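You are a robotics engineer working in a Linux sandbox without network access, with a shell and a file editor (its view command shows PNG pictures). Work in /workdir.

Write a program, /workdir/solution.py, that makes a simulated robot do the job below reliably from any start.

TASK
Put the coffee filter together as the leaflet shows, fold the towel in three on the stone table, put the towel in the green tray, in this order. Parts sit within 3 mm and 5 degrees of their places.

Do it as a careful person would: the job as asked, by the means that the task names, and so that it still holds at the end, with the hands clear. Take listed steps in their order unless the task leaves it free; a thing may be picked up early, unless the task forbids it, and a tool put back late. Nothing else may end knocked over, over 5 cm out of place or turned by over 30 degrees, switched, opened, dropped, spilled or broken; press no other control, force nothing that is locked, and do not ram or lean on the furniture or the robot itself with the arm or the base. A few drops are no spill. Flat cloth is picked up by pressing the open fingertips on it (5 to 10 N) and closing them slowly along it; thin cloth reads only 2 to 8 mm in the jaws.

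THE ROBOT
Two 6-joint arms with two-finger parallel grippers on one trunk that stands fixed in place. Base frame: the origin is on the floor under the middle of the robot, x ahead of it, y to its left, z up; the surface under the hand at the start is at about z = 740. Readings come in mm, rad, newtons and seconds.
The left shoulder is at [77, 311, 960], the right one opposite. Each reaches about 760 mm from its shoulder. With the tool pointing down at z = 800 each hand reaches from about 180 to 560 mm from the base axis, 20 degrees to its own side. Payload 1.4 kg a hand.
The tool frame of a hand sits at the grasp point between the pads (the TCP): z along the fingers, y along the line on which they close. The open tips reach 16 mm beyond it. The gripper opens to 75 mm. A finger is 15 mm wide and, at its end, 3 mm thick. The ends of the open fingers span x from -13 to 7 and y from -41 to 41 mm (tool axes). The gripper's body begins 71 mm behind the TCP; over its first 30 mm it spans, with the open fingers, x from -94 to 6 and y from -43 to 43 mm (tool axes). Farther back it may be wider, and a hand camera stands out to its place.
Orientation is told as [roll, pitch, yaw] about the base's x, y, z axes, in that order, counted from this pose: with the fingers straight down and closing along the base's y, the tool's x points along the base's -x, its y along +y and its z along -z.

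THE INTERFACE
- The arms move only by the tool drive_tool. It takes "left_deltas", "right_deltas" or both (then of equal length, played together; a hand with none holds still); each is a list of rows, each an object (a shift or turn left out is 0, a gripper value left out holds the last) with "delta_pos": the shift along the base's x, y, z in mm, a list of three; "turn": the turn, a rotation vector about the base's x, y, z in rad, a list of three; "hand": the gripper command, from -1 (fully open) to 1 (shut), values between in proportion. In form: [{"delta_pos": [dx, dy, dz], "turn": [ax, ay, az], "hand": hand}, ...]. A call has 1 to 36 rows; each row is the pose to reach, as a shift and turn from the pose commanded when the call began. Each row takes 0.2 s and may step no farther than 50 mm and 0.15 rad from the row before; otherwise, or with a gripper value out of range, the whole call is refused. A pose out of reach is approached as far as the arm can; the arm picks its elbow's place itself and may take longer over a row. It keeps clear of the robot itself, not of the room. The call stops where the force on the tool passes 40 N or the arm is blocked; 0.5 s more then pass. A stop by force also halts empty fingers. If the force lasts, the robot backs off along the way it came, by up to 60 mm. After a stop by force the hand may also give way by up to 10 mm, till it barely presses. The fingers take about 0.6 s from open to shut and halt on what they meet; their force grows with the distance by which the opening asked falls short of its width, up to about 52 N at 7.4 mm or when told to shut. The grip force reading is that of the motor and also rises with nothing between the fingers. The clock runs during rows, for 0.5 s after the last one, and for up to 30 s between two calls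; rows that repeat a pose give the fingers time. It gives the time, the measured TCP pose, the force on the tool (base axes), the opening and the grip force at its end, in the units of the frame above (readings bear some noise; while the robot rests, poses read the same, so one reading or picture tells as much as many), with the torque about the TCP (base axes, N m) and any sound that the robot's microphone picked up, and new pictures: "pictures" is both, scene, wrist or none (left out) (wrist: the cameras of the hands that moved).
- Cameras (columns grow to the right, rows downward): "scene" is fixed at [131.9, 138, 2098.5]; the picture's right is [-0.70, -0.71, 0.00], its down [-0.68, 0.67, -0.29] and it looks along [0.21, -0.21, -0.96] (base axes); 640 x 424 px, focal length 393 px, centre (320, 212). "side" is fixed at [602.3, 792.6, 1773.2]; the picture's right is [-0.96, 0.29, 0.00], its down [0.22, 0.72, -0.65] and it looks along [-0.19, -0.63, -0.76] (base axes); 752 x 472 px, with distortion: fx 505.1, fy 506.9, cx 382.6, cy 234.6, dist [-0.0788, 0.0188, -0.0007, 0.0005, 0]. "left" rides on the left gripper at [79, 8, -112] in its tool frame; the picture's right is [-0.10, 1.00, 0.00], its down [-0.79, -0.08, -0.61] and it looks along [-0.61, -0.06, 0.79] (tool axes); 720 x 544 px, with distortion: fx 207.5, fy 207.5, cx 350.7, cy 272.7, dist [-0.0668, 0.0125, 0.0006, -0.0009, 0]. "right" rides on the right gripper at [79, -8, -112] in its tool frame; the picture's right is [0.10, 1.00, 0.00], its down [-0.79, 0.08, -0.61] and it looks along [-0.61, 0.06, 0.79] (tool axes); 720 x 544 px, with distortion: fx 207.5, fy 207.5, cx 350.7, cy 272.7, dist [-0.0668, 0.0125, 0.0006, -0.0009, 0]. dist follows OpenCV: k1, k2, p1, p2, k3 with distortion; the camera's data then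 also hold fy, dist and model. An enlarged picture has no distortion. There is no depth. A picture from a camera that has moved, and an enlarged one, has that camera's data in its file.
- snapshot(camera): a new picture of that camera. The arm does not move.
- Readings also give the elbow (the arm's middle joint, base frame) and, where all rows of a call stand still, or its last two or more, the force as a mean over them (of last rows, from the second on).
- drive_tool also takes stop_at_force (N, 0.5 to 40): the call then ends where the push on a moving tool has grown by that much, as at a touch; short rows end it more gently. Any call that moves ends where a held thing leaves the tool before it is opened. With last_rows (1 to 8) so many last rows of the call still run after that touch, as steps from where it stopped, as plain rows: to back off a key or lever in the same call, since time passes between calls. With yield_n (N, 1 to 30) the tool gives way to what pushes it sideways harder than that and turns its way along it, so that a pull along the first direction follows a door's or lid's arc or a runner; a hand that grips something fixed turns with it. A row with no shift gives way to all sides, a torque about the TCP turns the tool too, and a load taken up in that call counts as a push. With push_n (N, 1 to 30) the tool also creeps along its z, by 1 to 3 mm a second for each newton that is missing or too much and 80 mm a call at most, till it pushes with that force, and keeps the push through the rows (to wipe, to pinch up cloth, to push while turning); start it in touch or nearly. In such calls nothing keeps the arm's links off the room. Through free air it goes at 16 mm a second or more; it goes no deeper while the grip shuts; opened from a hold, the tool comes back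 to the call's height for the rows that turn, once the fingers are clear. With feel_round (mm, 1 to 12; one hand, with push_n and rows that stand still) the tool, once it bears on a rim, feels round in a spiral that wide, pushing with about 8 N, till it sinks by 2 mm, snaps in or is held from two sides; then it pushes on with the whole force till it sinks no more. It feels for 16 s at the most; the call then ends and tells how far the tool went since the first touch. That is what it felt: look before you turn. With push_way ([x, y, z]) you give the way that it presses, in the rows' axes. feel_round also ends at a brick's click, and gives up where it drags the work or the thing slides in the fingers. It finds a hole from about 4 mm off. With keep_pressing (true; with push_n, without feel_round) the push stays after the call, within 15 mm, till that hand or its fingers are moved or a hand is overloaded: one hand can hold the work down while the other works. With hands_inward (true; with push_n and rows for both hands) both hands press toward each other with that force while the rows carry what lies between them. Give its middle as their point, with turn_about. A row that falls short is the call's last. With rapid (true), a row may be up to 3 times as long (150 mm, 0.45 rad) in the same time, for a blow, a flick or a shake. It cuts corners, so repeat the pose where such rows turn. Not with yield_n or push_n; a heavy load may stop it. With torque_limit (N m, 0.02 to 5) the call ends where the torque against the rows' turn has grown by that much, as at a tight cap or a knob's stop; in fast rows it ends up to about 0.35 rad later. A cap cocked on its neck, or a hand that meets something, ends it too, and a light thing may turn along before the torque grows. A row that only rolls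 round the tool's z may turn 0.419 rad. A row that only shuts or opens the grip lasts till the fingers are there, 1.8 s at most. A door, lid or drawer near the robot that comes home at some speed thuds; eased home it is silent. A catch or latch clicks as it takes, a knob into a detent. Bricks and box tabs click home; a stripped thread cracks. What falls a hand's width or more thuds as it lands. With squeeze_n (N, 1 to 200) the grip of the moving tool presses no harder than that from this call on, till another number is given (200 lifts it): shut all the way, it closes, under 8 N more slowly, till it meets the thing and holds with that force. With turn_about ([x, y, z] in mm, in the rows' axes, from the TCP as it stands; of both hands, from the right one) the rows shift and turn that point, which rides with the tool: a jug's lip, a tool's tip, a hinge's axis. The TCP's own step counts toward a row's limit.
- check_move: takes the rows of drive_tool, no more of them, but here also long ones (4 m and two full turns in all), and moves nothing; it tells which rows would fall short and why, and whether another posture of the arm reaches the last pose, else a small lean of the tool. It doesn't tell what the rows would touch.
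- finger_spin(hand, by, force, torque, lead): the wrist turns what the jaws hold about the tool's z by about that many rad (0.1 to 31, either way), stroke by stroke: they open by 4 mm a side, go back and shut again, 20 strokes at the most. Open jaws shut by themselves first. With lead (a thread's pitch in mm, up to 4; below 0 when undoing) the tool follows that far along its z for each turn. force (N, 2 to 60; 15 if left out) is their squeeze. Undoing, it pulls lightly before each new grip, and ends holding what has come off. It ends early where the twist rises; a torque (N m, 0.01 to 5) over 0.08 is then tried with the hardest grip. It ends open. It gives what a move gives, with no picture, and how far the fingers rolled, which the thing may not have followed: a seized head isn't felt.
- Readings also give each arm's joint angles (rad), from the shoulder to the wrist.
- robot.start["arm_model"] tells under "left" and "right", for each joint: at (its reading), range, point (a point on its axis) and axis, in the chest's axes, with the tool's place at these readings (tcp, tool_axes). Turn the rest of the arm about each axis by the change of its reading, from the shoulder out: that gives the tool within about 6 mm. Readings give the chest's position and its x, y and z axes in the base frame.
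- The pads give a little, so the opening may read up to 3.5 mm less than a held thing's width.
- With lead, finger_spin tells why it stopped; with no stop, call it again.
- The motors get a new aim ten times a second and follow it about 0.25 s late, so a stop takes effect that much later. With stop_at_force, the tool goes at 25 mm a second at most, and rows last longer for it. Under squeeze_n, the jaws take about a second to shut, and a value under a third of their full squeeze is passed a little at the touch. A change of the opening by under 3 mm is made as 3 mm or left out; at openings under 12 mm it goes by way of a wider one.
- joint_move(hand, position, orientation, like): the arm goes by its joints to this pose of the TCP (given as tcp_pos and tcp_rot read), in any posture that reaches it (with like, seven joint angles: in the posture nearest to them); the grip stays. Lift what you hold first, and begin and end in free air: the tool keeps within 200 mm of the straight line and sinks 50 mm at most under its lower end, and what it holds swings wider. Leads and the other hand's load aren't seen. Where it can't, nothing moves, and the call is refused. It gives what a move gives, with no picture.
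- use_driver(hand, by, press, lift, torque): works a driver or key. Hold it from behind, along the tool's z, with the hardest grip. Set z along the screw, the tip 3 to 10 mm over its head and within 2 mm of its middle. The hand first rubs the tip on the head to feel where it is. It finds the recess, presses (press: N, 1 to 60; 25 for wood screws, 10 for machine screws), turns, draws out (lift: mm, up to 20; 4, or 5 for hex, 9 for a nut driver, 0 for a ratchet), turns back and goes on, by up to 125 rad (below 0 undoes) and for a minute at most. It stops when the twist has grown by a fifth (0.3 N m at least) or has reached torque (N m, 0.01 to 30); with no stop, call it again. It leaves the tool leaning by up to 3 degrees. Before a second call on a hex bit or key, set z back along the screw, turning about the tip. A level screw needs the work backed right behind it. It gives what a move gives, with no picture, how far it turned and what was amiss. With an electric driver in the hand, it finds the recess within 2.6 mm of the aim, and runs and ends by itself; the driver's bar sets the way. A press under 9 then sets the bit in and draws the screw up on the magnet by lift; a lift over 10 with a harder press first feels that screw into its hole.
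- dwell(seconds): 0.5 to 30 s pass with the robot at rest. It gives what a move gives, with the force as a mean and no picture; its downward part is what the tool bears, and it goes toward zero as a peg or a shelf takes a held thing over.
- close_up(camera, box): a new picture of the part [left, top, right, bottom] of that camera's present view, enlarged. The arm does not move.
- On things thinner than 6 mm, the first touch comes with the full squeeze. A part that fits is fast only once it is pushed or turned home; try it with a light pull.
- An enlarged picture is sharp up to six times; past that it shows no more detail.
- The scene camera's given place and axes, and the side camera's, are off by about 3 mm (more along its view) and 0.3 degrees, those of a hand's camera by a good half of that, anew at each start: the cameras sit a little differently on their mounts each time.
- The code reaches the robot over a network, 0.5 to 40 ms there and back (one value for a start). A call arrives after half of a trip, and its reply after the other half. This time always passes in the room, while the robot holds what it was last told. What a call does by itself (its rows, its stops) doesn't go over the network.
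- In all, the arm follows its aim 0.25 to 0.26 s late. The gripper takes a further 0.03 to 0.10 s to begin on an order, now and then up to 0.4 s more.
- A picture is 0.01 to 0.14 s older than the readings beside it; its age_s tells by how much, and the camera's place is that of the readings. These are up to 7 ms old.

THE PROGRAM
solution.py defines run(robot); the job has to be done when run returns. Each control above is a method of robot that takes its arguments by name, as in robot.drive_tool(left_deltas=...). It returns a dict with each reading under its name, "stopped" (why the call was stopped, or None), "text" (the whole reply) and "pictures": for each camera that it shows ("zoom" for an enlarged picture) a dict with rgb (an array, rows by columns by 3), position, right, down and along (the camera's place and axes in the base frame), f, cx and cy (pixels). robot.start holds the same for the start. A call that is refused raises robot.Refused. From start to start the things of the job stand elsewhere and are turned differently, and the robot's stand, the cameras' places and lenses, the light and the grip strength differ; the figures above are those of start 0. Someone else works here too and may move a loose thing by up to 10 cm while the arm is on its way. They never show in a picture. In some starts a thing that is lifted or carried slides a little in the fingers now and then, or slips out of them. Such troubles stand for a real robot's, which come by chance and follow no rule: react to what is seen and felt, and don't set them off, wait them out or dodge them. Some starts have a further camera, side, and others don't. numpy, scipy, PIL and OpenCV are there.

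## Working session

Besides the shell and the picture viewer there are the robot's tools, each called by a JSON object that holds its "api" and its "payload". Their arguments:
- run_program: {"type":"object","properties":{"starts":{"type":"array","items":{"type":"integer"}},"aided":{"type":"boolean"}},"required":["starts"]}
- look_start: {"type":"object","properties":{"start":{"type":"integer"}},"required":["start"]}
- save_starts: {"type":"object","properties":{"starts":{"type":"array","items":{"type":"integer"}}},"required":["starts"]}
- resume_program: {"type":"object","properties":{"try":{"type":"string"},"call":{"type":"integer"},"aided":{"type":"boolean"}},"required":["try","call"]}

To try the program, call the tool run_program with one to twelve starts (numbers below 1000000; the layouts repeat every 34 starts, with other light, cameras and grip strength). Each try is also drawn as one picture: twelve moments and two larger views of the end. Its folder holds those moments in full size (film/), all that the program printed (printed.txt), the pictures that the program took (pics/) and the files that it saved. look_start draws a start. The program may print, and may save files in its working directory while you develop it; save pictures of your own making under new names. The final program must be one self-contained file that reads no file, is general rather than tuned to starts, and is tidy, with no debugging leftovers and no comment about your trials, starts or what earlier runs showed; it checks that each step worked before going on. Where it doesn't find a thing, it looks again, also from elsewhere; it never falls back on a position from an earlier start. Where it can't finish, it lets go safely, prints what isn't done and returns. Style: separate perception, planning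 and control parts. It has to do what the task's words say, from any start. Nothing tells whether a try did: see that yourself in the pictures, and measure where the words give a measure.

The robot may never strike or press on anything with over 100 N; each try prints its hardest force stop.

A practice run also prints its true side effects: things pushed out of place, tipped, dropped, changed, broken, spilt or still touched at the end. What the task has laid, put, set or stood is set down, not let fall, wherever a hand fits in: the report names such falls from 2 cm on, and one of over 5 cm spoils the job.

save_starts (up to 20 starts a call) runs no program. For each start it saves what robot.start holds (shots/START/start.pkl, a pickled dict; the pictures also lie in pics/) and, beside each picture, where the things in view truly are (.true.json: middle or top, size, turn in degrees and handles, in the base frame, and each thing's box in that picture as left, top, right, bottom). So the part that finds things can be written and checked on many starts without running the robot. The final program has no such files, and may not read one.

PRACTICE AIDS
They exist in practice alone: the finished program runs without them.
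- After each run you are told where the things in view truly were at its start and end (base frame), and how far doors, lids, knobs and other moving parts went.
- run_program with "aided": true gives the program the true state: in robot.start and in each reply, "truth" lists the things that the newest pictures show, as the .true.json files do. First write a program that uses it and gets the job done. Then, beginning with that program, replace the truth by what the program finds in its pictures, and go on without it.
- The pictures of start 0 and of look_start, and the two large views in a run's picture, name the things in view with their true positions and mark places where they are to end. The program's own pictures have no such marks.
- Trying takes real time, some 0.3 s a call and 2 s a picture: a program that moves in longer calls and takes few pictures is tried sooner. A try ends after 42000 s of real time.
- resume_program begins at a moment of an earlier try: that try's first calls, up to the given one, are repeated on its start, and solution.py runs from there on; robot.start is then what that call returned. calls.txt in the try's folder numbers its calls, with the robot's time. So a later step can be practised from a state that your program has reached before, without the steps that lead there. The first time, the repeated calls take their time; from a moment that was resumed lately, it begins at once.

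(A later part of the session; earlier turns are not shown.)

```bash
cd /workdir; cat src/m_towel_job.py src/n_run.py
```

```text
# ======================================================================== the job: the towel

class TowelJob:
    """Open the towel, fold it in three and lay it in the tray.

    The towel is opened by going from hold to hold. Hung from one hand, its lowest point is a corner;
    laid from two corners, it shows the others; laid from the corners of a short edge, it lies flat.
    """

    def __init__(self, bench):
        self.bench, self.rig = bench, bench.rig
        self.hands = ClothHands(bench)
        self.planner = TowelPlanner(bench.room, self.rig)
        self.span, self.ages = NARROW, dict.fromkeys(SIDES, 0)
        self.by_hem, self.folded, self.refusals = False, False, 0

    def run(self):
        troubles = 0
        for _ in range(120):
            self.hands.open_empty()
            held = self.hands.holding()
            try:
                if (self.from_table, self.from_one_hand, self.from_both_hands)[len(held)]():
                    return
            except Failure:
                self.put_down()
                troubles += 1
                if troubles > 12:
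                    raise
        self.put_down()
        raise Failure("the towel does not come to lie right")

    # ---- looking

    def off_limits(self, xy):
        room = self.bench.room
        return (room.table.distance(xy) > 40) | (room.board.distance(xy) < 4)

    def look(self, camera, middle, half):
        """The cloth round a place, in an enlarged picture."""
        view = self.rig.close_up(camera, at(middle + half * heading(np.arange(16) * np.pi / 8), TABLE_Z))
        arms = [arm for side, arm in self.rig.arms.items() if side != camera]
        return Cloth(view, middle, half, self.bench.table_colours[camera], self.off_limits,
                     lambda xy: behind_arms(arms, view.position, xy))

    def overviews(self):
        """Pictures of the table: from the scene camera with the hands parked, then from each hand."""
        self.bench.park()
        view = self.rig.picture("scene")
        if self.bench.find_again(view):
            self.planner = TowelPlanner(self.bench.room, self.rig)
        yield "scene", view
        for side in SIDES:
            self.go(self.planner.lookouts(side, self.planner.lane.point(-THIRD, 0)), 45.0, best_tilt=0.35)
            yield side, self.rig.picture(side)
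            self.bench.park([side])

    def survey(self):
        """The whole towel, wherever it lies."""
        for camera, view in self.overviews():
            place = find_towel(view, self.bench.table.middle, self.bench.table_colours[camera], self.off_limits)
            cloth = place and self.look(camera, place[0], max(place[1], 110) + 65)
            if cloth and cloth.tips:
                if camera == "scene" and not cloth.is_whole():
                    side = min(SIDES, key=lambda side: norm(self.hands.tip(side)[:2] - cloth.middle))
                    self.go(self.planner.asides(side), best_tilt=0.35)
                    cloth = self.look(camera, cloth.middle, 260.0)
                    self.bench.park()
                return cloth
        raise Failure("the towel is not to be seen")

    def accepts(self, flaw):
        """Whether a flaw of so many mm will do. Each refusal makes the next verdict a little milder."""
        good = flaw < 14 + 6 * self.refusals
        self.refusals += not good
        return good

    # ---- handling

    def go(self, choices, step=40.0, **options):
        """Follow the first of these ways that is clear."""
        self.hands.carry(self.planner.first_fit(choices, step), step, **options)

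    def take(self, pinches):
        """Pinch, trying a hand that misses once more; lets go of all if one stays empty."""
        held = self.hands.pinch(pinches)
        missed = {side: pinch.deeper() for side, pinch in pinches.items() if side not in held}
        if missed:
            self.hands.let_go(missed)
            held += self.hands.pinch(missed)
        for side, pinch in pinches.items():
            self.ages[side] = 0
            if side not in held:
                self.planner.missed.append(pinch.edge.point)
        if len(held) < len(pinches):
            self.hands.let_go(pinches)
        self.span, self.by_hem = NARROW, False
        return len(held) == len(pinches)

    def both_hold(self):
        return len(self.hands.holding()) == 2

    def put_down(self):
        """Lower what the hands still hold to the table and let go."""
        sides = self.hands.holding()
        if sides:
            middle = np.mean([self.hands.tip(side)[:2] for side in sides], axis=0)
            ways = ({side: [self.hands.stance(side) * [1, 1, 0, 1, 1]
                            + stance(share * (self.planner.lane.point(-130, 0) - middle), TABLE_Z + height, 0)]
                     for side in sides} for height in (25, 70, 140) for share in (1.0, 0.6, 0.3, 0.0))
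            way = next((way for way in ways if self.planner.fits(way, 40.0)), None)
            if way:
                self.hands.carry(way)
            self.hands.let_go(sides)

    def lift(self):
        """Lift the towel with both hands till it hangs; tells whether both still hold it."""
        stances = {side: self.hands.stance(side) for side in SIDES}
        self.go(self.planner.gathers(stances, TABLE_Z + hang_depth(self.span) + 25, max(self.span - 20, NARROW)))
        return self.both_hold()

    def stretch(self):
        """Draw the hanging towel taut; tells whether both hands still hold it."""
        planner, hands = self.planner, self.hands
        along, aside = planner.lane.local(hands.tip("left") / 2 + hands.tip("right") / 2)
        for span in np.arange(self.span, 460, 24):
            way = planner.abreast([(along, aside, TABLE_Z + hang_depth(self.span) + 25, span)])
            if not self.both_hold() or not planner.fits(way):
                break
            hands.carry(way)
            if hands.tension() > 3.2:
                break
        self.span = max(hands.span() - 5, NARROW)
        return self.both_hold()

    def lay(self):
        spans = np.arange(self.span, NARROW - 1, -50)[:3]
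        self.go(itertools.chain(*map(self.planner.lays, spans)))
        self.ages = {side: 0 if self.span > TOWEL_LENGTH + 10 else age + 1 for side, age in self.ages.items()}
        return self.both_hold()

    def turn_back(self):
        """Turn the end that hangs from the hands back on to the towel and let go."""
        lane, hands = self.planner.lane, self.hands
        end = -THIRD - Pinch.INSET - 12
        hands.carry({side: [stance(lane.point(along, lane.local(hands.tip(side))[1]), TABLE_Z + height, lane.angle)
                            for along, height in ((end - 65, 85), (end - 35, 42), (end, 12))] for side in SIDES}, 30.0)
        hands.smooth_out()

    def fold(self):
        """Lay the towel away from the robot and, if its near edge lies well, fold it; tells whether it has."""
        planner, hands = self.planner, self.hands
        self.go(planner.forward_lays(self.span), best_tilt=0.5)
        hem = self.both_hold() and planner.hem(self.look("scene", planner.lane.point(-130, 0), 240.0), -1)
        if hem and self.accepts(hem.flaw):
            hands.carry(planner.zigzag(hem, self.span), (40.0, 25.0, 25.0, 25.0, 20.0), best_tilt=0.5)
            self.folded = self.both_hold()
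            hands.smooth_out()
        return self.folded

    # ---- the next step, by how the towel is held

    def from_table(self):
        """Go on with the towel as it lies; tells whether the job is done."""
        planner, cloth = self.planner, self.survey()
        self.folded = self.folded and cloth.fold_flaw() < 34
        if self.folded:
            return self.bench.slab("tray").distance(cloth.points).max() < 4 or self.into_tray(cloth)
        hem = planner.hem(cloth, 1)
        pinches = planner.hem_pinches(hem) if hem else {}
        if len(pinches) == 2:
            if self.take(pinches):
                self.span, self.by_hem = max(self.hands.span() - 4, NARROW), self.accepts(hem.flaw)
        elif self.take(pinches or dict([planner.first_pinch(cloth)])) and pinches:
            self.go([planner.hem_pull(*pinches.popitem())], 20.0)
            self.hands.let_go(self.hands.holding())
        return False

    def from_one_hand(self):
        """Let the towel hang, lay its lower end out and take that with the other hand."""
        planner, hands = self.planner, self.hands
        side, = hands.holding()
        other = OTHER[side]
        self.bench.park([other])
        first, last = planner.tail_line(side)
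        hands.carry({side: [hands.raised(side, TABLE_Z + 160)] + planner.through(side, [(first, CORNER_HANG_Z)])[side]})
        if not hands.holding([side]):
            return
        self.rig.stand({other: [0.0]})
        view = self.rig.close_up(other, around(hands.tip(side) - [0, 0, 300], 190))
        length = float(np.clip(hang_length(view, hands.tip(side), self.bench.table_colours[other]) - 20, 200, 430))
        keep = length > 340
        hands.carry(planner.through(side, [(first, TABLE_Z + length + 25),
                                           (first + 0.3 * (last - first), TABLE_Z + length - 35),
                                           (last, TABLE_Z + max(length - 235, 30))] + [(last, TABLE_Z + 30)] * (not keep)))
        if not keep:
            hands.let_go([side])
            self.bench.park([side])
        spot = first + 0.25 * (last - first)
        self.go(planner.lookouts(other, spot), 45.0, openings={other: FULL_OPENING}, best_tilt=0.35)
        cloth = self.look(other, spot, 180.0)
        pinch = cloth.tips and planner.pinch_at(other, cloth.tip(unit(first - last)), hands.stance(side) if keep else None)
        if pinch:
            self.take({other: pinch})
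            self.span = length - 60 if keep else NARROW
        elif keep:
            self.bench.park([other])
            hands.carry(planner.through(side, [(last, TABLE_Z + 30)]))
            hands.let_go([side])

    def from_both_hands(self):
        """Fold the towel if it hangs by a whole hem. Otherwise lay it out, for a better hold."""
        by_hem, self.by_hem = self.by_hem, False
        if not self.lift() or by_hem and (self.fold() or not self.both_hold() or not self.lift()):
            return
        if (by_hem or self.stretch()) and self.lay():
            cloth = self.look("scene", self.planner.lane.point(-90, 0), 260.0)
            if self.planner.hem(cloth, 1):
                self.turn_back()
            else:
                self.change_hold(cloth)

    def change_hold(self, cloth):
        """Let go with one hand and take a corner that lies free with it."""
        planner, hands = self.planner, self.hands
        side, pinch = (planner.next_pinch(cloth, {side: hands.stance(side) for side in SIDES}, self.ages)
                       or (max(SIDES, key=self.ages.get), None))
        hands.let_go([side])
        corner = pinch and self.look(side, pinch.edge.point, 170.0).corner_near(pinch.edge.point)
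        pinch = corner and planner.pinch_at(side, corner, hands.stance(OTHER[side]))
        if pinch:
            self.take({side: pinch})

    def into_tray(self, cloth):
        """Take the folded towel by one end and draw it down into the tray."""
        side, pinch, way = self.planner.into_tray(cloth.box())
        if self.take({side: pinch}):
            self.hands.carry({side: way}, 25.0)
            self.hands.let_go([side], 32.0)


# ======================================================================== the whole job

def run(robot):
    bench = Bench(Rig(robot))
    to_do = ["put the coffee filter together", "fold the towel and put it in the tray"]
    try:
        bench.calibrate()
        coffee_filter = FilterJob(bench)
        coffee_filter.run()
        to_do.pop(0)
        TowelJob(bench).run()
        to_do = ["keep the coffee filter together"]
        coffee_filter.confirm()
        to_do = []
    except Failure as failure:
        print(f"Not done: {'; '.join(to_do)}. Reason: {failure}.")
    try:
        bench.park()
    except Failure as failure:
        print(f"The hands could not be drawn back: {failure}.")
```

```bash
cd /workdir; cat src/k_cloth.py
```

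```text
# ======================================================================== control: cloth

WIPE = 8


class ClothHands:
    """Pinching and carrying cloth."""

    def __init__(self, bench):
        self.bench, self.rig, self.arms = bench, bench.rig, bench.rig.arms

    def tip(self, side):
        position, axes = self.arms[side].pose
        return position + axes @ FINGERTIP

    def stance(self, side):
        return stance(self.tip(side), self.tip(side)[2], yaw_of(self.arms[side].aim[1]))

    def raised(self, side, z):
        """The hand's stance, at this height if that is higher."""
        here = self.stance(side)
        return np.r_[here[:2], max(here[2], z), here[3:]]

    def span(self):
        return norm(self.tip("left") - self.tip("right"))

    def tension(self):
        """The pull between the hands, as the swing joints feel it, which have the least friction."""
        swings = {side: left_of(heading(arm.kinematics.bearing(self.tip(side)))) for side, arm in self.arms.items()}
        shares = np.array([swings[side] @ unit(self.tip(OTHER[side]) - self.tip(side))[:2] for side in SIDES])
        return shares @ [swings[side] @ self.arms[side].force[:2] for side in SIDES] / (shares @ shares)

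    def holding(self, sides=SIDES):
        return [side for side in sides if 0.25 < self.arms[side].opening < 28]

    def carry(self, ways, step=40.0, openings=None, best_tilt=0.1, **options):
        """Follow the ways, also after the cloth has slipped; tells whether the hands got to the ends."""
        route = Route(self.bench.room, self.arms, ways, step, best_tilt)
        if route.lack > Route.MARGIN:
            raise Failure("there is no clear way for the hands")
        paths = route.paths(openings)
        for _ in range(4):
            if self.rig.play(paths, **options):
                return True
            if self.rig.stopped or not self.rig.cut_short:
                break
            gaps = sum(np.linalg.norm([p for p, _, _ in path] - self.arms[side].pose[0], axis=1)
                       for side, path in paths.items())
            paths = {side: path[int(gaps.argmin()):] for side, path in paths.items()}
        return False

    def press(self, widths, shifts, squeeze):
        """Press the fingertips down while the fingers go through these openings."""
        for _ in range(4):
            self.rig.stand(widths, shifts, push_n=7.0, push_way=[0, 0, -1], squeeze_n=squeeze)
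            if not self.rig.cut_short:
                break
            widths, shifts = {side: [0.0, 0.0] for side in widths}, None

    def close(self, pinches):
        """Close the fingers slowly along the cloth, and harder where it has not yet folded up between them."""
        self.rig.settle({side: self.arms[side].aim for side in pinches}, 2.0, 1)
        shares = np.r_[np.zeros(8), np.linspace(0, 1, 8)]
        self.press({side: pinch.width * (1 - shares) for side, pinch in pinches.items()},
                   {side: np.outer(np.r_[shares[1:], 1], at(pinch.sweep, 0)) for side, pinch in pinches.items()}, 15.0)
        stiff = [side for side, pinch in pinches.items() if self.arms[side].opening > 8 or pinch.edge.layers > 1]
        if stiff:
            self.press({side: [0.0] * 2 for side in stiff}, None, 32.0)

    def pinch(self, pinches):
        """Make the pinches; gives the hands that then hold cloth."""
        if not self.carry({side: pinch.way() for side, pinch in pinches.items()}, (45.0, 40.0, 14.0),
                          {side: pinch.width for side, pinch in pinches.items()}):
            self.rig.stand({side: [45.0] for side in pinches})
            return []
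        self.close(pinches)
        return self.holding(pinches)

    def open_empty(self):
        """Open the hands that are shut on nothing, or on too little to be felt."""
        sides = [side for side in SIDES if self.arms[side].opening <= 0.25]
        if sides:
            self.rig.stand({side: [45.0] * 2 for side in sides})

    def smooth_out(self):
        """Loosen both grips and wipe outward over the edges, so that the pinched cloth unrolls."""
        apart = np.r_[unit((self.tip("left") - self.tip("right"))[:2]), 0, 0, 0]
        self.rig.stand({side: [14.0] * 2 for side in SIDES})
        self.carry({side: [self.stance(side) * [1, 1, 0, 1, 1] + arm.sign * out * apart + [0, 0, TABLE_Z + height, 0, 0]
                           for out, height in ((4, WIPE), (36, WIPE), (44, 30))] for side, arm in self.arms.items()}, 12.0)
        self.let_go(SIDES)

    def let_go(self, sides, width=45.0):
        """Open the fingers and draw them up."""
        self.rig.stand({side: [width] * 2 for side in sides})
        ways = {side: [self.raised(side, z) for z in (self.tip(side)[2] + 25, TRAVEL_Z)] for side in sides}
        self.rig.play(Route(self.bench.room, self.arms, ways, (15.0, 45.0)).paths())
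```

```bash
cd /workdir; cat src/fb_plan_towel.py
```

```text
# ======================================================================== planning: the towel

THIRD = TOWEL_LENGTH / 3
CORNER_HANG_Z, HEM_HANG_Z = TABLE_Z + 470, TABLE_Z + TOWEL_LENGTH + 5
NEAR, NARROW, SHORT_SPAN = -2 * THIRD, 195.0, TOWEL_WIDTH + 25
OTHER = {"left": "right", "right": "left"}


def hang_depth(span):
    """How far the towel hangs from two corners held this far apart."""
    return TOWEL_LENGTH if span < SHORT_SPAN else TOWEL_LENGTH * TOWEL_WIDTH / (span + 45)


class Pinch:
    """A pinch at the towel's outline.

    The inner finger lands on the cloth and stays there; the outer one lands beside the cloth, a little
    lower, and sweeps the edge up against it. A narrow tip is taken between both fingers.
    """

    GAP, BITE, INSET = 8.0, 28.0, 16.0

    def __init__(self, edge, yaw):
        self.edge, self.yaw = edge, yaw
        jaws = left_of(heading(yaw))
        if abs(edge.outward @ jaws) < 0.6:
            self.width, self.roll, self.sweep, self.xy = 62.0, 0.0, np.zeros(2), edge.point - 28 * edge.outward
        else:
            outer, thick = np.sign(edge.outward @ jaws), edge.layers > 1
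            bite = self.BITE if edge.flat else 36.0 if thick else 40.0
            self.width, self.roll = self.GAP + bite, -outer * (0.22 if thick else 0.06)
            self.sweep = -outer * jaws * self.width / 2 * (edge.flat or thick)
            self.xy = edge.point - outer * jaws * (bite - self.GAP) / 2
            if edge.flat:
                self.xy = self.xy - edge.body * (STRIPE_INSET - self.INSET)

    def shifted(self, way):
        other = copy.copy(self)
        other.xy = self.xy + way
        return other

    def deeper(self):
        """The pinch for another try, farther into the cloth."""
        return self.shifted(-(6 if self.edge.flat else 12) * self.edge.outward)

    def at(self, z):
        return stance(self.xy, z, self.yaw, self.roll)

    def way(self):
        return [self.at(z) for z in (TRAVEL_Z, TABLE_Z + 45, TABLE_Z + 8)]


class TowelPlanner:
    """Chooses where to take the towel, and its ways over the lane between the tray and the board."""

    def __init__(self, room, rig):
        self.room, self.rig, self.arms = room, rig, rig.arms
        self.missed = []
        self.lane = self.find_lane()

    def fits(self, ways, step=np.inf, gap=-np.inf):
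        route = Route(self.room, self.arms, ways, step)
        return route.lack <= 0 and route.arm_gap > gap and (
            step == np.inf or route.arm_gap > 100 or self.rig.is_clear(route.paths()))

    def abreast(self, places, lane=None):
        """Ways of both hands side by side through places (along, aside, z, span)."""
        lane = lane or self.lane
        return {side: [stance(lane.point(along, aside + arm.sign * span / 2), z, lane.angle)
                       for along, aside, z, span in places] for side, arm in self.arms.items()}

    def through(self, side, places):
        """A way of one hand through places (xy, z), facing away from its shoulder."""
        return {side: [stance(xy, z, self.arms[side].kinematics.bearing(xy)) for xy, z in places]}

    def first_fit(self, choices, step=np.inf):
        ways = next((ways for ways in choices if self.fits(ways, step)), None)
        if ways is None:
            raise Failure("the hands have no room to lay the towel")
        return ways

    def find_lane(self):
        """The roomiest strip for the towel; its middle is where the far edge is to lie."""
        table, lanes = self.room.table, []
        along = np.arange(-2 * THIRD - 20, 21, 20.0)
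        for far, aside, turn in itertools.product(range(45, 130, 20), range(-150, 151, 10), (0, -0.08, 0.08)):
            lane = Rect(table.point(far, aside), table.angle + turn, 0, 0)
            points = lane.point(along, 0 * along)
            lane.width = 2 * min(self.room.tray.distance(points).min(), self.room.board.distance(points).min())
            if lane.width > TOWEL_WIDTH + 20:
                drawback = 0.25 * abs(lane.middle[1]) + 200 * abs(turn) + 0.3 * abs(far - 85)
                lanes.append((min(lane.width, 400) - drawback - max(lane.middle[0] - 575, 0), lane))
        span = NARROW
        places = (45, 0, HEM_HANG_Z, span), (10, 0, TABLE_Z, span + 40), (-2 * THIRD, 0, TABLE_Z, span)
        for _, lane in sorted(lanes, key=by_worth, reverse=True)[:150]:
            if self.fits(self.abreast(places, lane)):
                return lane
        raise Failure("there is no free place on the table that both hands reach")

    def pinches(self, side, edge, exact=False):
        """The pinches that this hand can make at an edge, the best first."""
        arm, found = self.arms[side], []
        bearing = arm.kinematics.bearing(edge.point)
        slants = {0: 0.0} if exact or edge.flat else {0: 0.0, 0.5: 0.5, -0.5: 0.5}
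        if edge.flat and not exact:
            slants[0.5 * np.sign(edge.outward @ left_of(edge.body))] = 0.4
        if edge.breadth < 36 and not edge.flat:
            slants = {np.pi / 2: 0.0, np.pi / 2 + 0.4: 0.3, np.pi / 2 - 0.4: 0.3, 0: 0.6}
        for slant, flip in itertools.product(slants, (0, np.pi)):
            pinch = Pinch(edge, bearing + wrap(angle_of(edge.outward) - np.pi / 2 + slant + flip - bearing))
            fingers = pinch.xy + np.outer([-1, 1], left_of(heading(pinch.yaw))) * (pinch.width / 2 + 5)
            in_tray = self.room.tray.distance(fingers).max() < -10
            if abs(pinch.yaw - bearing) < 2.0 and (in_tray or self.room.floor_space(fingers).min() > 5):
                route = Route(self.room, self.arms, {side: [pinch.at(TABLE_Z)]}, np.inf)
                if route.lack <= 0:
                    tilt = route.tilts[side][-1]
                    skid = 22 * max(tilt - 0.15, 0) * heading(pinch.yaw)
                    found.append((tilt + slants[slant] + 0.2 * abs(pinch.yaw - bearing), pinch.shifted(-skid)))
        return [pinch for _, pinch in sorted(found, key=by_worth)]

    def pinch_at(self, side, edge, other=None):
        """The best pinch at an edge, or None. With the other hand's stance, one from which both can lift."""
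        for pinch in self.pinches(side, edge):
            if self.fits({side: pinch.way()}, 60.0, 30.0) and (other is None or any(
                    map(self.fits, self.gathers({side: pinch.at(TABLE_Z), OTHER[side]: other}, HEM_HANG_Z, 215)))):
                return pinch
        return None

    def first_pinch(self, cloth):
        """The hand and the pinch most likely to take the towel by one corner alone."""
        def worth(choice):
            side, edge = choice
            striped = any(norm(corner.point - edge.point) < 40 for corner in cloth.corners)
            far = norm(edge.point - self.arms[side].kinematics.base)
            return (edge.flat + 0.4 * striped - edge.breadth / 40 + norm(edge.point - cloth.middle) / 150
                    - max(far - 520, 0) / 200 + 0.2 * (side == "left")
                    - sum(norm(edge.point - point) < 30 for point in self.missed))

        for side, edge in sorted(itertools.product(SIDES, cloth.tips), key=worth, reverse=True):
            pinch = self.pinch_at(side, edge)
            if pinch:
                return side, pinch
        raise Failure("no hand can take the towel where it lies")

    def hem(self, cloth, sense):
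        """A short edge that shows whole and points away from the robot (sense 1) or toward it (-1), or None."""
        return next((hem for hem in cloth.hems
                     if sense * hem.frame.along @ self.lane.along > 0.8 and hem.overhang < 40), None)

    def hem_pinches(self, hem):
        """The untwisted pinches that can be made together at the corners of a hem that lies away from the robot."""
        pinches = {side: pinch for side, edge in hem.corners.items() for pinch in self.pinches(side, edge, True)
                   if abs(wrap(pinch.yaw - hem.frame.angle)) < 0.1}
        ways = {side: pinch.way() + [pinch.shifted(pinch.sweep).at(TABLE_Z)] for side, pinch in pinches.items()}
        return pinches if ways and self.fits(ways, 60.0) else {}

    def hem_pull(self, side, pinch):
        """The way on which one hand draws a hem by its corner to its place in the lane."""
        goal = self.lane.point(-20, self.arms[side].sign * (TOWEL_WIDTH / 2 - Pinch.BITE))
        return {side: [stance(goal, TABLE_Z + 14, self.lane.angle)]}

    def gathers(self, stances, z, span):
        """Ways from these stances up and round till the hands stand abreast; they differ in when the hands turn."""
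        left, right = (stances[side] for side in SIDES)
        middle, apart = (left + right)[:2] / 2, (left - right)[:2]
        turn = wrap(self.lane.angle + np.pi / 2 - angle_of(apart))
        level = max(left[2], right[2], TABLE_Z + 170)
        shares = (0.0, 0.2, 0.4, 0.6, 0.8, 1.0)
        for aside, *timing in itertools.product((0, -40, 40), *[(1.0, 0.3, 3.0)] * 2):
            ways = {}
            for (side, start), power in zip(stances.items(), timing):
                spread = self.arms[side].sign * unit(apart) * np.clip(NARROW - norm(apart), 0, 30) / 2
                ways[side] = [np.r_[start[:2] + spread, max(start[2], TABLE_Z + 70), start[3:]]]
                for u in shares:
                    width = max(norm(apart) + u * u * (span - norm(apart)), min(norm(apart) + 30 + 150 * u, NARROW))
                    half = heading(angle_of(apart) + u * turn) * width / 2
                    xy = middle + u * (self.lane.point(-90, aside) - middle) + self.arms[side].sign * half
                    yaw = start[3] + u ** power * (self.lane.angle - start[3])
                    ways[side].append(stance(xy, level + u * (z - level), yaw, (1 - u) * start[4]))
            yield ways

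    def lays(self, span):
        """Ways that lay the towel toward the robot from two holds this far apart."""
        depth = hang_depth(span)
        nears = NEAR + np.arange(-25 * (span < SHORT_SPAN), 61, 28)
        for near, low, aside, far in itertools.product(nears, (40, 100),
                                                       (0, -30, 30, -60, -90, -120), (130, 90, 45, 0)):
            yield self.abreast([(far, aside, TABLE_Z + depth + 20, span),
                                (near, aside, TABLE_Z + max(depth - 270, low), span)])

    def forward_lays(self, span):
        """Ways that lay the towel away from the robot, hanging by a short edge."""
        for length, near in itertools.product((360, 330, 300), range(-300, -149, 20)):
            yield self.abreast([(near, 0, HEM_HANG_Z + 15, span), (near + length, 0, TABLE_Z + 110, span)])

    @staticmethod
    def zigzag(hem, span):
        """The ways that fold the towel back to its near hem and forward again, a third each time."""
        frame = Rect(hem.frame.middle, hem.frame.angle + np.pi, 0, 0)
        places = (THIRD + 10, 228), (-5, 105), (35, 85), (80, 42), (THIRD - Pinch.INSET, 12)
        return {side: [stance(frame.point(along, sign * span / 2), TABLE_Z + height, wrap(frame.angle))
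                       for along, height in places] for side, sign in zip(SIDES, (1, -1))}

    def lookouts(self, side, xy):
        """Places from which a free hand sees the table round a point."""
        arm = self.arms[side]
        for aside, back in ((40, 0), (80, 20), (120, 50), (160, 90), (200, 130)):
            spot = xy + arm.sign * aside * self.lane.across - back * heading(arm.kinematics.bearing(xy))
            yield self.through(side, [(spot, TRAVEL_Z)])

    def asides(self, side):
        """Places over the robot's stand where a hand is swung outward, farther out of the scene camera's view."""
        arm = self.arms[side]
        return (self.through(side, [(arm.kinematics.base + 135 * heading(arm.sign * swing), TABLE_Z + 280)])
                for swing in (1.4, 1.1, 0.8, 0.25))

    def tail_line(self, side):
        """Where one hand can let the towel hang, and where to it then draws it, away from the other hand."""
        arm, lines = self.arms[side], []
        for along, aside, angle in itertools.product(range(-160, 41, 40), range(-150, 61, 30), np.arange(1.4, 3, 0.25)):
            first = self.lane.point(along, arm.sign * aside)
            last = first + 285 * heading(self.lane.angle + arm.sign * angle)
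            points = np.linspace(first, last, 7)
            space = min(self.room.floor_space(points[:5]).min() + 20, self.room.post_space(points).min() - 50,
                        -self.room.table.distance(last) - 10)
            reach = max(norm(first - self.arms[OTHER[side]].kinematics.base), norm(first - arm.kinematics.base) - 90)
            lines.append((2 * min(space, 100) - max(reach - 470, 0) - 20 * abs(angle - 2.1), first, last))
        for _, first, last in sorted(lines, key=by_worth, reverse=True)[:80]:
            if self.fits(self.through(side, [(first, CORNER_HANG_Z), (last, TABLE_Z + 250), (last, TABLE_Z + 30)])):
                return first, last
        raise Failure("there is no room to draw the towel out")

    def next_pinch(self, cloth, stances, ages):
        """With the towel laid out from both hands: the hand that is to take a new corner and its pinch, or None.

        Best is a corner of the upper layer that shares a short edge with the one in the other hand.
        A hold that has come to nothing several times may be on several layers, and is given up.
        """
        def worth(choice):
            side, edge = choice
            way = stances[OTHER[side]][:2] - edge.point
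            partners = unit(way) @ edge.outward < -0.85 and abs(norm(way) - TOWEL_WIDTH + 50) < 70
            return partners + edge.corner + 2 * uncovered[edge] + 0.1 * ages[side] + norm(way) / 800

        uncovered = {edge: cloth.uncovered(edge) for edge in cloth.corners
                     if min(norm(edge.point - hold[:2]) for hold in stances.values()) > 100}
        sides = [side for side in SIDES if ages[OTHER[side]] < max(3, ages[side] + 1)]
        for side, edge in sorted(itertools.product(sides, uncovered), key=worth, reverse=True):
            pinch = self.pinch_at(side, edge, stances[OTHER[side]])
            if pinch:
                return side, pinch
        return None

    def tray_ways(self, pinch):
        """Ways that hang the folded towel up by a pinch at its end and draw it down into the tray."""
        tray, outward = self.room.tray, pinch.edge.outward
        last, top = TOWEL_WIDTH / 2 - 22, TRAY_FLOOR_Z + TOWEL_WIDTH
        leans = np.sign(pinch.roll) * np.array([(0.25, 0.25), (0.5, 0.25), (0.25, 0), (0.5, 0), (0, 0), (0, -0.25)])
        for (high, low), draw in itertools.product(leans, (tray.along, -tray.along)):
            yaw = pinch.yaw + wrap(angle_of(draw) - angle_of(outward))
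            yield [stance(pinch.xy - 25 * outward, TABLE_Z + 70, pinch.yaw, pinch.roll),
                   stance(pinch.xy - 70 * outward, top + 25, pinch.yaw, high)] + [
                stance(tray.middle + along * draw, z, yaw, roll) for along, z, roll in (
                    (-145, top + 25, high), (-145, top - 20, high), (-105, top - 55, high),
                    (last - 25, TRAY_FLOOR_Z + 45, low), (last, TRAY_FLOOR_Z + 14, low))]

    def into_tray(self, packet):
        """A hand, its pinch at one end of the folded towel, and the way into the tray that tilts the hand least."""
        choices = []
        for side, end in itertools.product(SIDES, (1, -1)):
            edge = Edge(packet.point(end * packet.length / 2, 0), end * packet.along, layers=3)
            for pinch in self.pinches(side, edge, True):
                for rank, way in enumerate(self.tray_ways(pinch)):
                    route = Route(self.room, self.arms, {side: [pinch.at(TABLE_Z)] + way}, np.inf)
                    if route.lack <= 0:
                        tilts = route.tilts[side]
                        choices.append((abs(tilts - tilts[0]).max() + tilts[0] + rank / 80, side, pinch, way))
        for _, side, pinch, way in sorted(choices, key=by_worth):
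            if self.fits({side: pinch.way() + way}, 60.0):
                return side, pinch, way
        raise Failure("no hand can take the towel to the tray")
```

```bash
cd /workdir; cat src/a_head.py src/e_towel.py; cat dev/tw.py dev/e20.py
```

```text
"""Assemble the coffee filter, fold the towel in three and lay it in the green tray.

Lengths are in mm, angles in rad, and places in the robot's base frame.
"""
import copy
import itertools

import cv2
import numpy as np
from scipy import ndimage
from scipy.spatial.transform import Rotation

TABLE_Z = 740.0
BOARD_SIZE, BOARD_Z = (300.0, 130.0), TABLE_Z + 8
TRAY_SIZE, TRAY_RIM_Z, TRAY_FLOOR_Z = (340.0, 180.0), TABLE_Z + 22, TABLE_Z + 4
TOWEL_LENGTH, TOWEL_WIDTH = 380.0, 280.0
FULL_OPENING, FINGERTIP = 75.0, np.array([-3.0, 0.0, 16.0])
SIDES = ("left", "right")
UP = np.array([0.0, 0.0, 1.0])


class Failure(Exception):
    """A step could not be done."""


# ======================================================================== perception: the towel

STRIPE_INSET, FIRST_LINES = 21.5, (52.0, 57.5)


def towel_pattern(a, b, first):
    """The towel's redness a mm in from a long edge and b mm in from a short one, given the first cross line."""
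    lines = np.maximum(soft((4 - abs(wrap(a - 20, 40))) / 4), soft((4 - abs(wrap(b - first, 40))) / 4) * (b > 30))
    stripe = soft((7.5 - abs(b - STRIPE_INSET)) / 4)
    return np.maximum(0.52 * lines, stripe) * soft(a / 4) * soft(b / 4)


def redness(view, points, table=None):
    """How red the picture is at a map of points 1.5 mm apart, with broad red faces such as wood left out."""
    colours = Colours(view, table, 1.0)
    red = sample((colours.red + 0.4 * colours.blue) * soft((colours.relative[..., 0] - 0.25) / 0.15),
                 view.pixels(points))
    wood = cv2.dilate(cv2.morphologyEx((red > 0.14).astype(np.uint8), cv2.MORPH_OPEN, disc(15)), disc(4))
    return np.where(wood, 0, red).astype(np.float32)


def towel_mask(red, hidden=False):
    """The patch of a redness map that the towel's lines cover; hidden parts may join its pieces."""
    lines = cv2.morphologyEx((red > 0.3).astype(np.uint8), cv2.MORPH_OPEN, np.ones((2, 2), np.uint8))
    closed = cv2.morphologyEx(np.pad(lines, 25), cv2.MORPH_CLOSE, disc(19))[25:-25, 25:-25] > 0
    pieces = [blob & closed for blob in blobs(closed | hidden)] + [closed & False]
    return ndimage.binary_fill_holes(max(pieces, key=lambda piece: red[piece].sum()))


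def find_towel(view, middle, table, ignore):
    """The middle and the radius of the towel in a picture that may blur its lines, or None."""
    points = Grid(middle, 520, 1.5).points()
    points = points[towel_mask(1.8 * redness(view, at(points, TABLE_Z + 2), table) * ~ignore(points))]
    if len(points) < 1500:
        return None
    middle, radius = cv2.minEnclosingCircle(points.astype(np.float32))
    return np.array(middle), radius


def hang_length(view, tip, table):
    """How far the towel hangs below the fingertips, in a picture from the side."""
    aside, drop = np.meshgrid(np.arange(-120, 121, 1.5), np.arange(0, 500, 1.5))
    points = at(tip[:2] + aside[..., None] * left_of(unit((tip - view.position)[:2])), tip[2] - drop)
    return float(drop[towel_mask(redness(view, points, table))].max(initial=0))


def steps_from(mask, cell):
    """For each cell of a mask, the length in cells of the way to it from one of them."""
    steps, reached = np.zeros(mask.shape), np.zeros(mask.shape, np.uint8)
    reached[cell] = 1
    kernels = [cv2.getStructuringElement(shape, (3, 3)) for shape in (cv2.MORPH_CROSS, cv2.MORPH_RECT)]
    for count in itertools.count(1):
        grown = cv2.dilate(reached, kernels[count % 2]) & mask
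        if np.array_equal(grown, reached):
            return steps
        steps[grown > reached], reached = count, grown


class Edge:
    """A place on the towel's outline, with the way out of the cloth there.

    breadth tells how blunt the outline is. At the end of a stripe, corner tells how well the pattern fits
    that of a flat corner, and body is the way from the short edge into the cloth.
    """

    def __init__(self, point, outward, breadth=55.0, corner=None, body=None, layers=1):
        self.point, self.outward, self.breadth, self.layers = np.array(point, float), unit(outward), breadth, layers
        self.striped, self.corner, self.body = corner is not None, corner or 0.0, body

    @property
    def flat(self):
        return self.corner > 0.66


class Stripe:
    """A visible piece of a dark stripe: its middle line, its ends on the outline, and how many ends are hidden."""

    def __init__(self, line, ends, hidden):
        self.ends, self.hidden, self.middle = ends, hidden, line.mean(axis=0)
        self.direction = np.linalg.svd(line - self.middle, full_matrices=False)[2][0]
        self.span = np.sort((line - self.middle) @ self.direction)[[0, -1]]
        self.length = float(np.ptp(self.span))
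        self.bend = float(np.percentile(abs((line - self.middle) @ left_of(self.direction)), 90))


class Hem:
    """A short edge that lies straight: a frame in its middle that points out of the cloth, and its visible corners.

    flaw is how much of its length is missing, as where a corner is turned over.
    """

    def __init__(self, stripe, cloth):
        outward = left_of(stripe.direction) * np.sign(left_of(stripe.direction) @ (stripe.middle - cloth.middle))
        frame = Rect(stripe.middle + STRIPE_INSET * outward, angle_of(outward), 0, 0)
        along, across = frame.local(cloth.points).T
        self.overhang, self.corners, sides, self.flaw = float(along.max()), {}, [], 0.0
        for end in stripe.ends:
            sign = np.sign(end.outward @ frame.across)
            sides.append(sign * np.max(sign * across[abs(along + 72) < 30], initial=0))
            self.flaw += max(sign * (sides[-1] - frame.local(end.point)[1]) - 4, 0) + 10 * (not end.flat)
            self.corners[SIDES[int(sign < 0)]] = Edge(end.point, sign * frame.across, 55.0, end.corner, -outward)
        if len(sides) == 1:
            sides.append(sides[0] - np.sign(sides[0]) * TOWEL_WIDTH)
        self.flaw += max(TOWEL_WIDTH - 12 - np.ptp(sides), 0)
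        self.frame = Rect(frame.point(0, np.mean(sides)), frame.angle, 0, np.ptp(sides))


class Cloth:
    """The towel as a picture shows it, mapped onto the table.

    ignore and hidden tell for points on the table where the towel cannot lie, and where it cannot be seen.
    """

    def __init__(self, view, middle, half, table, ignore, hidden):
        self.grid = Grid(middle, half, 1.5)
        points = self.grid.points()
        self.red = redness(view, at(points, TABLE_Z + 2), table) * ~ignore(points)
        self.hidden = hidden(points) | ~view.sees(at(points, TABLE_Z), 3)
        self.mask = towel_mask(self.red, self.hidden)
        self.points, self.area = points[self.mask], self.mask.sum() * self.grid.step ** 2
        self.stripes, self.corners, self.tips, self.hems = [], [], [], []
        if self.area > 3000:
            self.middle = self.points.mean(axis=0)
            self.stripes = [self.stripe_along(line) for line in self.dark_lines()]
            self.corners = [end for stripe in self.stripes for end in stripe.ends if end.flat or end.breadth < 60]
            self.hems = [Hem(stripe, self) for stripe in self.stripes if stripe.ends and stripe.bend < 16
                         and len(stripe.ends) + stripe.hidden == 2 and stripe.length > 215 - 75 * stripe.hidden]
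            self.tips = self.outline_tips()

    def is_whole(self):
        """Whether all of the outline is in view."""
        unseen = np.pad(self.hidden[1:-1, 1:-1], 1, constant_values=True)
        return not (cv2.dilate(self.mask.astype(np.uint8), disc(6)) & unseen).any()

    def fold_flaw(self):
        """By how many mm the outline and the upper stripe miss those of the towel folded in three."""
        if not self.stripes:
            return np.inf
        box, stripe = self.box(), max(self.stripes, key=lambda stripe: stripe.length)
        ends = abs(box.local(stripe.middle + np.outer(stripe.span, stripe.direction)))
        return max(abs(box.length - TOWEL_WIDTH) - 6, abs(box.width - THIRD) - 2, box.width - self.area / box.length - 10,
                   np.linalg.norm(ends - [box.length / 2 - 6, box.width / 2 - STRIPE_INSET], axis=1).max() - 6)

    def box(self):
        """The smallest rectangle round the towel."""
        middle, size, angle = cv2.minAreaRect(self.points.astype(np.float32))
        return Rect(middle, np.radians(angle) + np.pi / 2 * (size[1] > size[0]), max(size), min(size))

    def values(self, image, xy):
        xy = np.asarray(xy, float)
        return sample(image.astype(np.float32), self.grid.cells(xy.reshape(-1, xy.shape[-2], 2))).reshape(xy.shape[:-1])

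    def dark_lines(self):
        """The middle line of each visible piece of the dark stripes."""
        dark = cv2.morphologyEx((self.mask & (self.red > 0.76)).astype(np.uint8), cv2.MORPH_OPEN, disc(1))
        for piece in blobs(dark):
            window = ndimage.find_objects(piece.astype(int))[0]
            mask, xy = piece[window].astype(np.uint8), self.grid.points()[window]
            if mask.sum() * self.grid.step ** 2 < 220:
                break
            steps = steps_from(mask, tuple(np.argwhere(mask)[0]))
            steps = steps_from(mask, np.unravel_index(steps.argmax(), steps.shape)) // 4
            line = np.array([xy[(steps == k) & (mask > 0)].mean(axis=0) for k in range(int(steps.max()) + 1)])
            if len(line) >= 6:
                yield line[2:-2]
            else:
                middle = xy[mask > 0].mean(axis=0)
                yield middle + np.outer([-1, 1], np.linalg.svd(xy[mask > 0] - middle, full_matrices=False)[2][0])

    def stripe_along(self, line):
        points, ends, hidden = [line], [], 0
        for path in (line, line[::-1]):
            outward = unit(path[0] - path[min(8, len(path) - 1)])
            ray = path[0] + np.outer(np.arange(120), outward)
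            dark, rim = np.argmax(self.values(self.red, ray) < 0.55), np.argmin(self.values(self.mask, ray) > 0.5)
            points.append(ray[[dark]])
            if rim - dark < (75 if len(line) > 25 else 25):
                end = self.corner_at(ray[dark if rim - dark < 8 else rim - 2], outward)
                if self.values(self.hidden, ray[:rim + 15]).any() and end.corner < 0.8:
                    hidden += 1
                else:
                    ends.append(end)
        return Stripe(np.concatenate(points), ends, hidden)

    def near(self, point):
        """The cloth round a point, and how broad it is there."""
        points = self.points[np.linalg.norm(self.points - point, axis=1) < 45]
        return points, len(points) * self.grid.step ** 2 / 45

    def pattern_fit(self, point, outward, size):
        """How well a square of this size fits a corner's pattern, with the stripe ending at the point.

        Also gives the side of the stripe on which the cloth then lies.
        """
        a, b = (v.ravel() for v in np.meshgrid(np.arange(3.0, size, 2.5), np.r_[3:11:2.5, 33:size:2.5]))
        patterns = np.array([unit(red - red.mean()) for red in (towel_pattern(a, b, first) for first in FIRST_LINES)])
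        poses = list(itertools.product((1, -1), np.arange(-0.2, 0.21, 3.5 / size), (-4, -2, 0, 2, 4), (-2, 0, 2)))
        hand, turn, inward, aside = np.array(poses, float).T[..., None]
        out = heading(angle_of(outward) + turn)
        xy = point - out * (a + inward)[..., None] + left_of(out) * (hand * (b - STRIPE_INSET + aside))[..., None]
        red = np.minimum(self.values(self.red, xy), 0.6)
        red -= red.mean(axis=1, keepdims=True)
        scores = (red @ patterns.T).max(axis=1) / (np.linalg.norm(red, axis=1) + 0.2)
        return float(scores.max()), left_of(outward) * hand[scores.argmax(), 0]

    def corner_at(self, point, outward):
        return Edge(point, outward, max(self.near(point)[1], 40), *self.pattern_fit(point, outward, 68))

    def uncovered(self, corner):
        """How far the pattern runs on from a corner unbroken by another layer, from 0 to 1."""
        return self.pattern_fit(corner.point, corner.outward, 130)[0]

    def corner_near(self, point):
        """The corner that was seen at this point before, or None."""
        corners = [edge for edge in self.corners if norm(edge.point - point) < 70]
        return max(corners, key=lambda edge: edge.corner - norm(edge.point - point) / 200, default=None)

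    def tip(self, direction):
        """The place that stands out farthest this way: a flat corner if one lies there."""
        point = self.points[np.argmax(self.points @ direction)]
        corners = [edge for edge in self.corners if edge.flat and norm(edge.point - point) < 42]
        if corners:
            return max(corners, key=lambda edge: edge.corner)
        points, breadth = self.near(point)
        return Edge(point, point - points.mean(axis=0), breadth)

    def outline_tips(self):
        """The places that stand out farthest, all round, as far as they are in plain view."""
        tips = []
        for tip in map(self.tip, heading(np.arange(16) * np.pi / 8)):
            in_view = tip.flat or not self.values(self.hidden, tip.point + 15 * heading(np.arange(8) * np.pi / 4)).any()
            if in_view and all(norm(tip.point - other.point) > 35 for other in tips):
                tips.append(tip)
        return tips
exec(open('/workdir/dev/vis.py').read())
DEV={}
def posts_from_truth(B):
    T=B.rig.robot.truth; B.posts=[(*(np.array(T[n]['centre'])+toff(B))[:2],32.,895. if 'cup' in n else 825.) for n in T if 'filter' in n and 'board' not in n and 'leaflet' not in n]
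def tcorners(J): return np.array(J.rig.robot.truth['towel']['own_corners'])+toff(J.bench)
def put(im,txt): cv2.putText(im,txt,(4,432),0,.8,(0,0,0),4); cv2.putText(im,txt,(4,432),0,.8,(255,255,255),2)
_look=TowelJob.look
def dev_look(self,camera,*a,**k):
    c=_look(self,camera,*a,**k); spy=self.rig.robot; v=self.rig.true_view(camera,View(spy.last['pictures']['zoom'])); t=spy.truth['towel']; C=tcorners(self); tag=sys._getframe(1).f_code.co_name.replace('from_','')[:4]+'FH'[self.by_hem]*(self.folded or self.by_hem)
    im,P0=draw_cloth(c,v,''); f=441/len(im); im=cv2.resize(im,(441,441)); P=lambda p:tuple(int(a*f) for a in P0(p))
    put(im,'%d #%d %s o%.2f'%(start_no(),spy.n,tag,t['lies_open']))
    for i,p in enumerate(C): cv2.putText(im,str(i),P(p),0,.7,(255,0,255),2)
    TowelJob.im=(im,P,'top_%03d.png'%spy.n); cv2.imwrite(TowelJob.im[2],im[...,::-1])
    print('LOOK #%d'%spy.n,tag,np.c_[self.planner.lane.local(C),C[:,2]-740].astype(int).tolist(),[int(norm(C[i]-C[i-1])) for i in range(4)],t['lies_open'],t['top_z'],'hems',[(int(h.frame.width),len(h.corners),int(h.flaw),int(h.overhang)) for h in c.hems],{k:v for k,v in t.items() if k not in('name','centre','corners','own_corners','lies_open','top_z','box')} or '')
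    pickle.dump((v,t,self.bench.slabs,toff(self.bench),c.grid.origin,c.grid.count,self.bench.table_colours[camera],self.planner.lane,tag),open('look_%03d.pkl'%spy.n,'wb'))
    return c
TowelJob.look=dev_look
_pinch=ClothHands.pinch
def dev_pinch(self,pinches):
    if hasattr(TowelJob,'im'):
        im,P,f=TowelJob.im
        for h,p in pinches.items():
            d=left_of(heading(p.yaw))*p.width/2; cv2.line(im,P(p.xy-d),P(p.xy+d),(0,0,0),3); cv2.putText(im,h[0].upper(),P(p.xy+d),0,.8,(0,0,0),2)
        cv2.imwrite(f,im[...,::-1])
    held=_pinch(self,pinches)
    for h,p in pinches.items():
        print('PINCH #%d'%self.rig.robot.n,h,'flat' if p.edge.flat else 'end' if p.edge.striped else 'tip','V%s b%d w%d'%(getattr(p.edge,'v','-'),p.edge.breadth,p.width),'op',self.arms[h].opening,'tilt %.2f'%np.arccos(-self.arms[h].aim[1][2,2]),'err',np.r_[(self.tip(h)[:2]-p.xy-p.sweep)@np.c_[heading(p.yaw),left_of(heading(p.yaw))],self.tip(h)[2]-740])
        if DEV.get('shots') and p.edge.flat: shot(self.bench,self,h,'',45)
    return held
ClothHands.pinch=dev_pinch
def side_top(J,tag,P=None,rad=330):
    B=J.bench; B.rig.rest(); side_view(B.rig.robot,at(J.planner.lane.point(-90,0),930) if P is None else P,rad); im=B.rig.robot.last['pictures']['zoom']['rgb']; w=im.shape[1]; im=cv2.resize(im[:,w//2-236:w//2+236],(441,441))
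    im=np.clip(im*1.3,0,255).astype(np.uint8); put(im,'%d #%d %s'%(start_no(),B.rig.robot.n,tag)); cv2.imwrite('top_%03d.png'%B.rig.robot.n,im[...,::-1])
def holds(J):
    C=tcorners(J); return {h:(int(np.linalg.norm(C-J.hands.tip(h),axis=1).argmin()),int(np.linalg.norm(C-J.hands.tip(h),axis=1).min()),J.rig.arms[h].opening) for h in J.hands.holding(SIDES)}
_hl=hang_length
def hang_length(view,tip,table):
    L=_hl(view,tip,table); J=DEV['J']; C=tcorners(J); print('HANG #%d est %d true %d'%(J.rig.robot.n,L,tip[2]-C[:,2].min()),holds(J))
    pickle.dump((view,tip,table,C),open('hang_%03d.pkl'%J.rig.robot.n,'wb')); return L
_spread=TowelJob.stretch
def dev_spread(self):
    a=self.span; DEV['T']=[]; s=_spread(self); self.rig.picture('scene'); print('SPREAD #%d'%self.rig.robot.n,int(a),int(self.span),holds(self),DEV['T'][-2:],'hang',int(self.hands.tip('left')[2]-tcorners(self)[:,2].min()),'of',int(self.hands.tip('left')[2]-740)); return s
TowelJob.stretch=dev_spread
_ten=ClothHands.tension
def dev_ten(self):
    t=_ten(self); DEV['T'].append((int(self.span()),round(float(t),1))); return t
ClothHands.tension=dev_ten
_press=ClothHands.press
def dev_press(self,w,sh,sq):
    if sq>20: print('STIFF',{h:self.arms[h].opening for h in w})
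    _press(self,w,sh,sq)
ClothHands.press=dev_press
_pd=TowelJob.put_down
def dev_pd(self):
    import traceback; e=sys.exc_info(); spy=self.rig.robot
    print('TROUBLE #%d'%spy.n,e[1],'>'.join(f.name for f in traceback.extract_tb(e[2]) if 'dev_' not in f.name))
    self.rig.robot=None; pickle.dump(self,open('trouble_%03d.pkl'%spy.n,'wb')); self.rig.robot=spy; _pd(self)
TowelJob.put_down=dev_pd
_sv=TowelJob.survey
def dev_sv(self):
    self.bench.park()
    if self.folded: checkpoint(self,self.rig,'f_%d'%(self.rig.robot.n+1))
    if self.rig.robot.t>DEV.get('limit',1e9): raise SystemError('time')
    return _sv(self)
TowelJob.survey=dev_sv
for _n in ('from_one_hand','from_both_hands'):
    def _w(f):
        def dev_g(J):
            if J.rig.robot.t>DEV.get('limit',1e9)+60: raise SystemError('time')
            return f(J)
        return dev_g
    setattr(TowelJob,_n,_w(getattr(TowelJob,_n)))
def true_err(C):
    best=None
    for m in (1,-1):
        I=np.array([(0,140*m),(0,-140*m),(THIRD,-140*m),(THIRD,140*m)],float); I-=I.mean(0); X=C[:,:2]-C[:,:2].mean(0)
        a=np.arctan2(np.sum(I[:,0]*X[:,1]-I[:,1]*X[:,0]),np.sum(I*X)); e=np.linalg.norm(I@rotation([0,0,a])[:2,:2].T-X,axis=1)
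        if best is None or e.max()<best.max(): best=e
    return best
_flaw=Cloth.fold_flaw
def dev_flaw(self):
    J=DEV['J']; f=_flaw(self); b=self.box(); C=tcorners(J); t=J.bench.slab('tray')
    print('PACKET #%d t%d flaw %.0f true'%(J.rig.robot.n,J.rig.robot.t,f),true_err(C).astype(int),'hems %d %d'%(norm(C[0]-C[1]),norm(C[2]-C[3])),'%d x %d'%(b.length,b.width),'out %d'%t.distance(self.points).max(),'at',t.local(b.middle).astype(int),'z',int(C[:,2].max()-740)); return f
Cloth.fold_flaw=dev_flaw
_so=ClothHands.smooth_out
def dev_so(self):
    J=DEV['J']; C=tcorners(J); op=[self.arms[h].opening for h in SIDES]; sp=self.span(); _so(self); self.rig.picture('scene'); D=tcorners(J); i=min((0,2),key=lambda i:norm(D[i]+D[i+1]-self.tip('left')-self.tip('right')))
    print('WIPE #%d'%self.rig.robot.n,sys._getframe(1).f_code.co_name,op,'span %d hem before %d after %d z'%(sp,norm(C[i]-C[i+1]),norm(D[i]-D[i+1])),(D[i:i+2,2]-740).astype(int))
ClothHands.smooth_out=dev_so
_FI,_TI,_job=FilterJob.__init__,TowelJob.__init__,run
def dev_fi(self,B): checkpoint(B,B.rig,'cal'); _FI(self,B); FD['J']=self
def dev_ti(self,B):
    note(FD['J'],'END'); B.park(); checkpoint(B,B.rig,'filter'); DEV['limit']=B.rig.robot.t+LIMIT; DEV['t0']=B.rig.robot.t; DEV['J']=self; _TI(self,B)
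FilterJob.__init__,TowelJob.__init__=dev_fi,dev_ti
_fpd=FilterJob.put_down
def dev_fpd(self):
    if sys.exc_info()[1]: print('FILTERFAIL',sys.exc_info()[1])
    _fpd(self)
FilterJob.put_down=dev_fpd
LIMIT=600
def run(robot):
    global WIPE
    WIPE=(7,10)[start_no()%2]
    spy=Spy(robot); _job(spy); print('DONE t%d towel %d'%(spy.t,spy.t-DEV.get('t0',0)))
```

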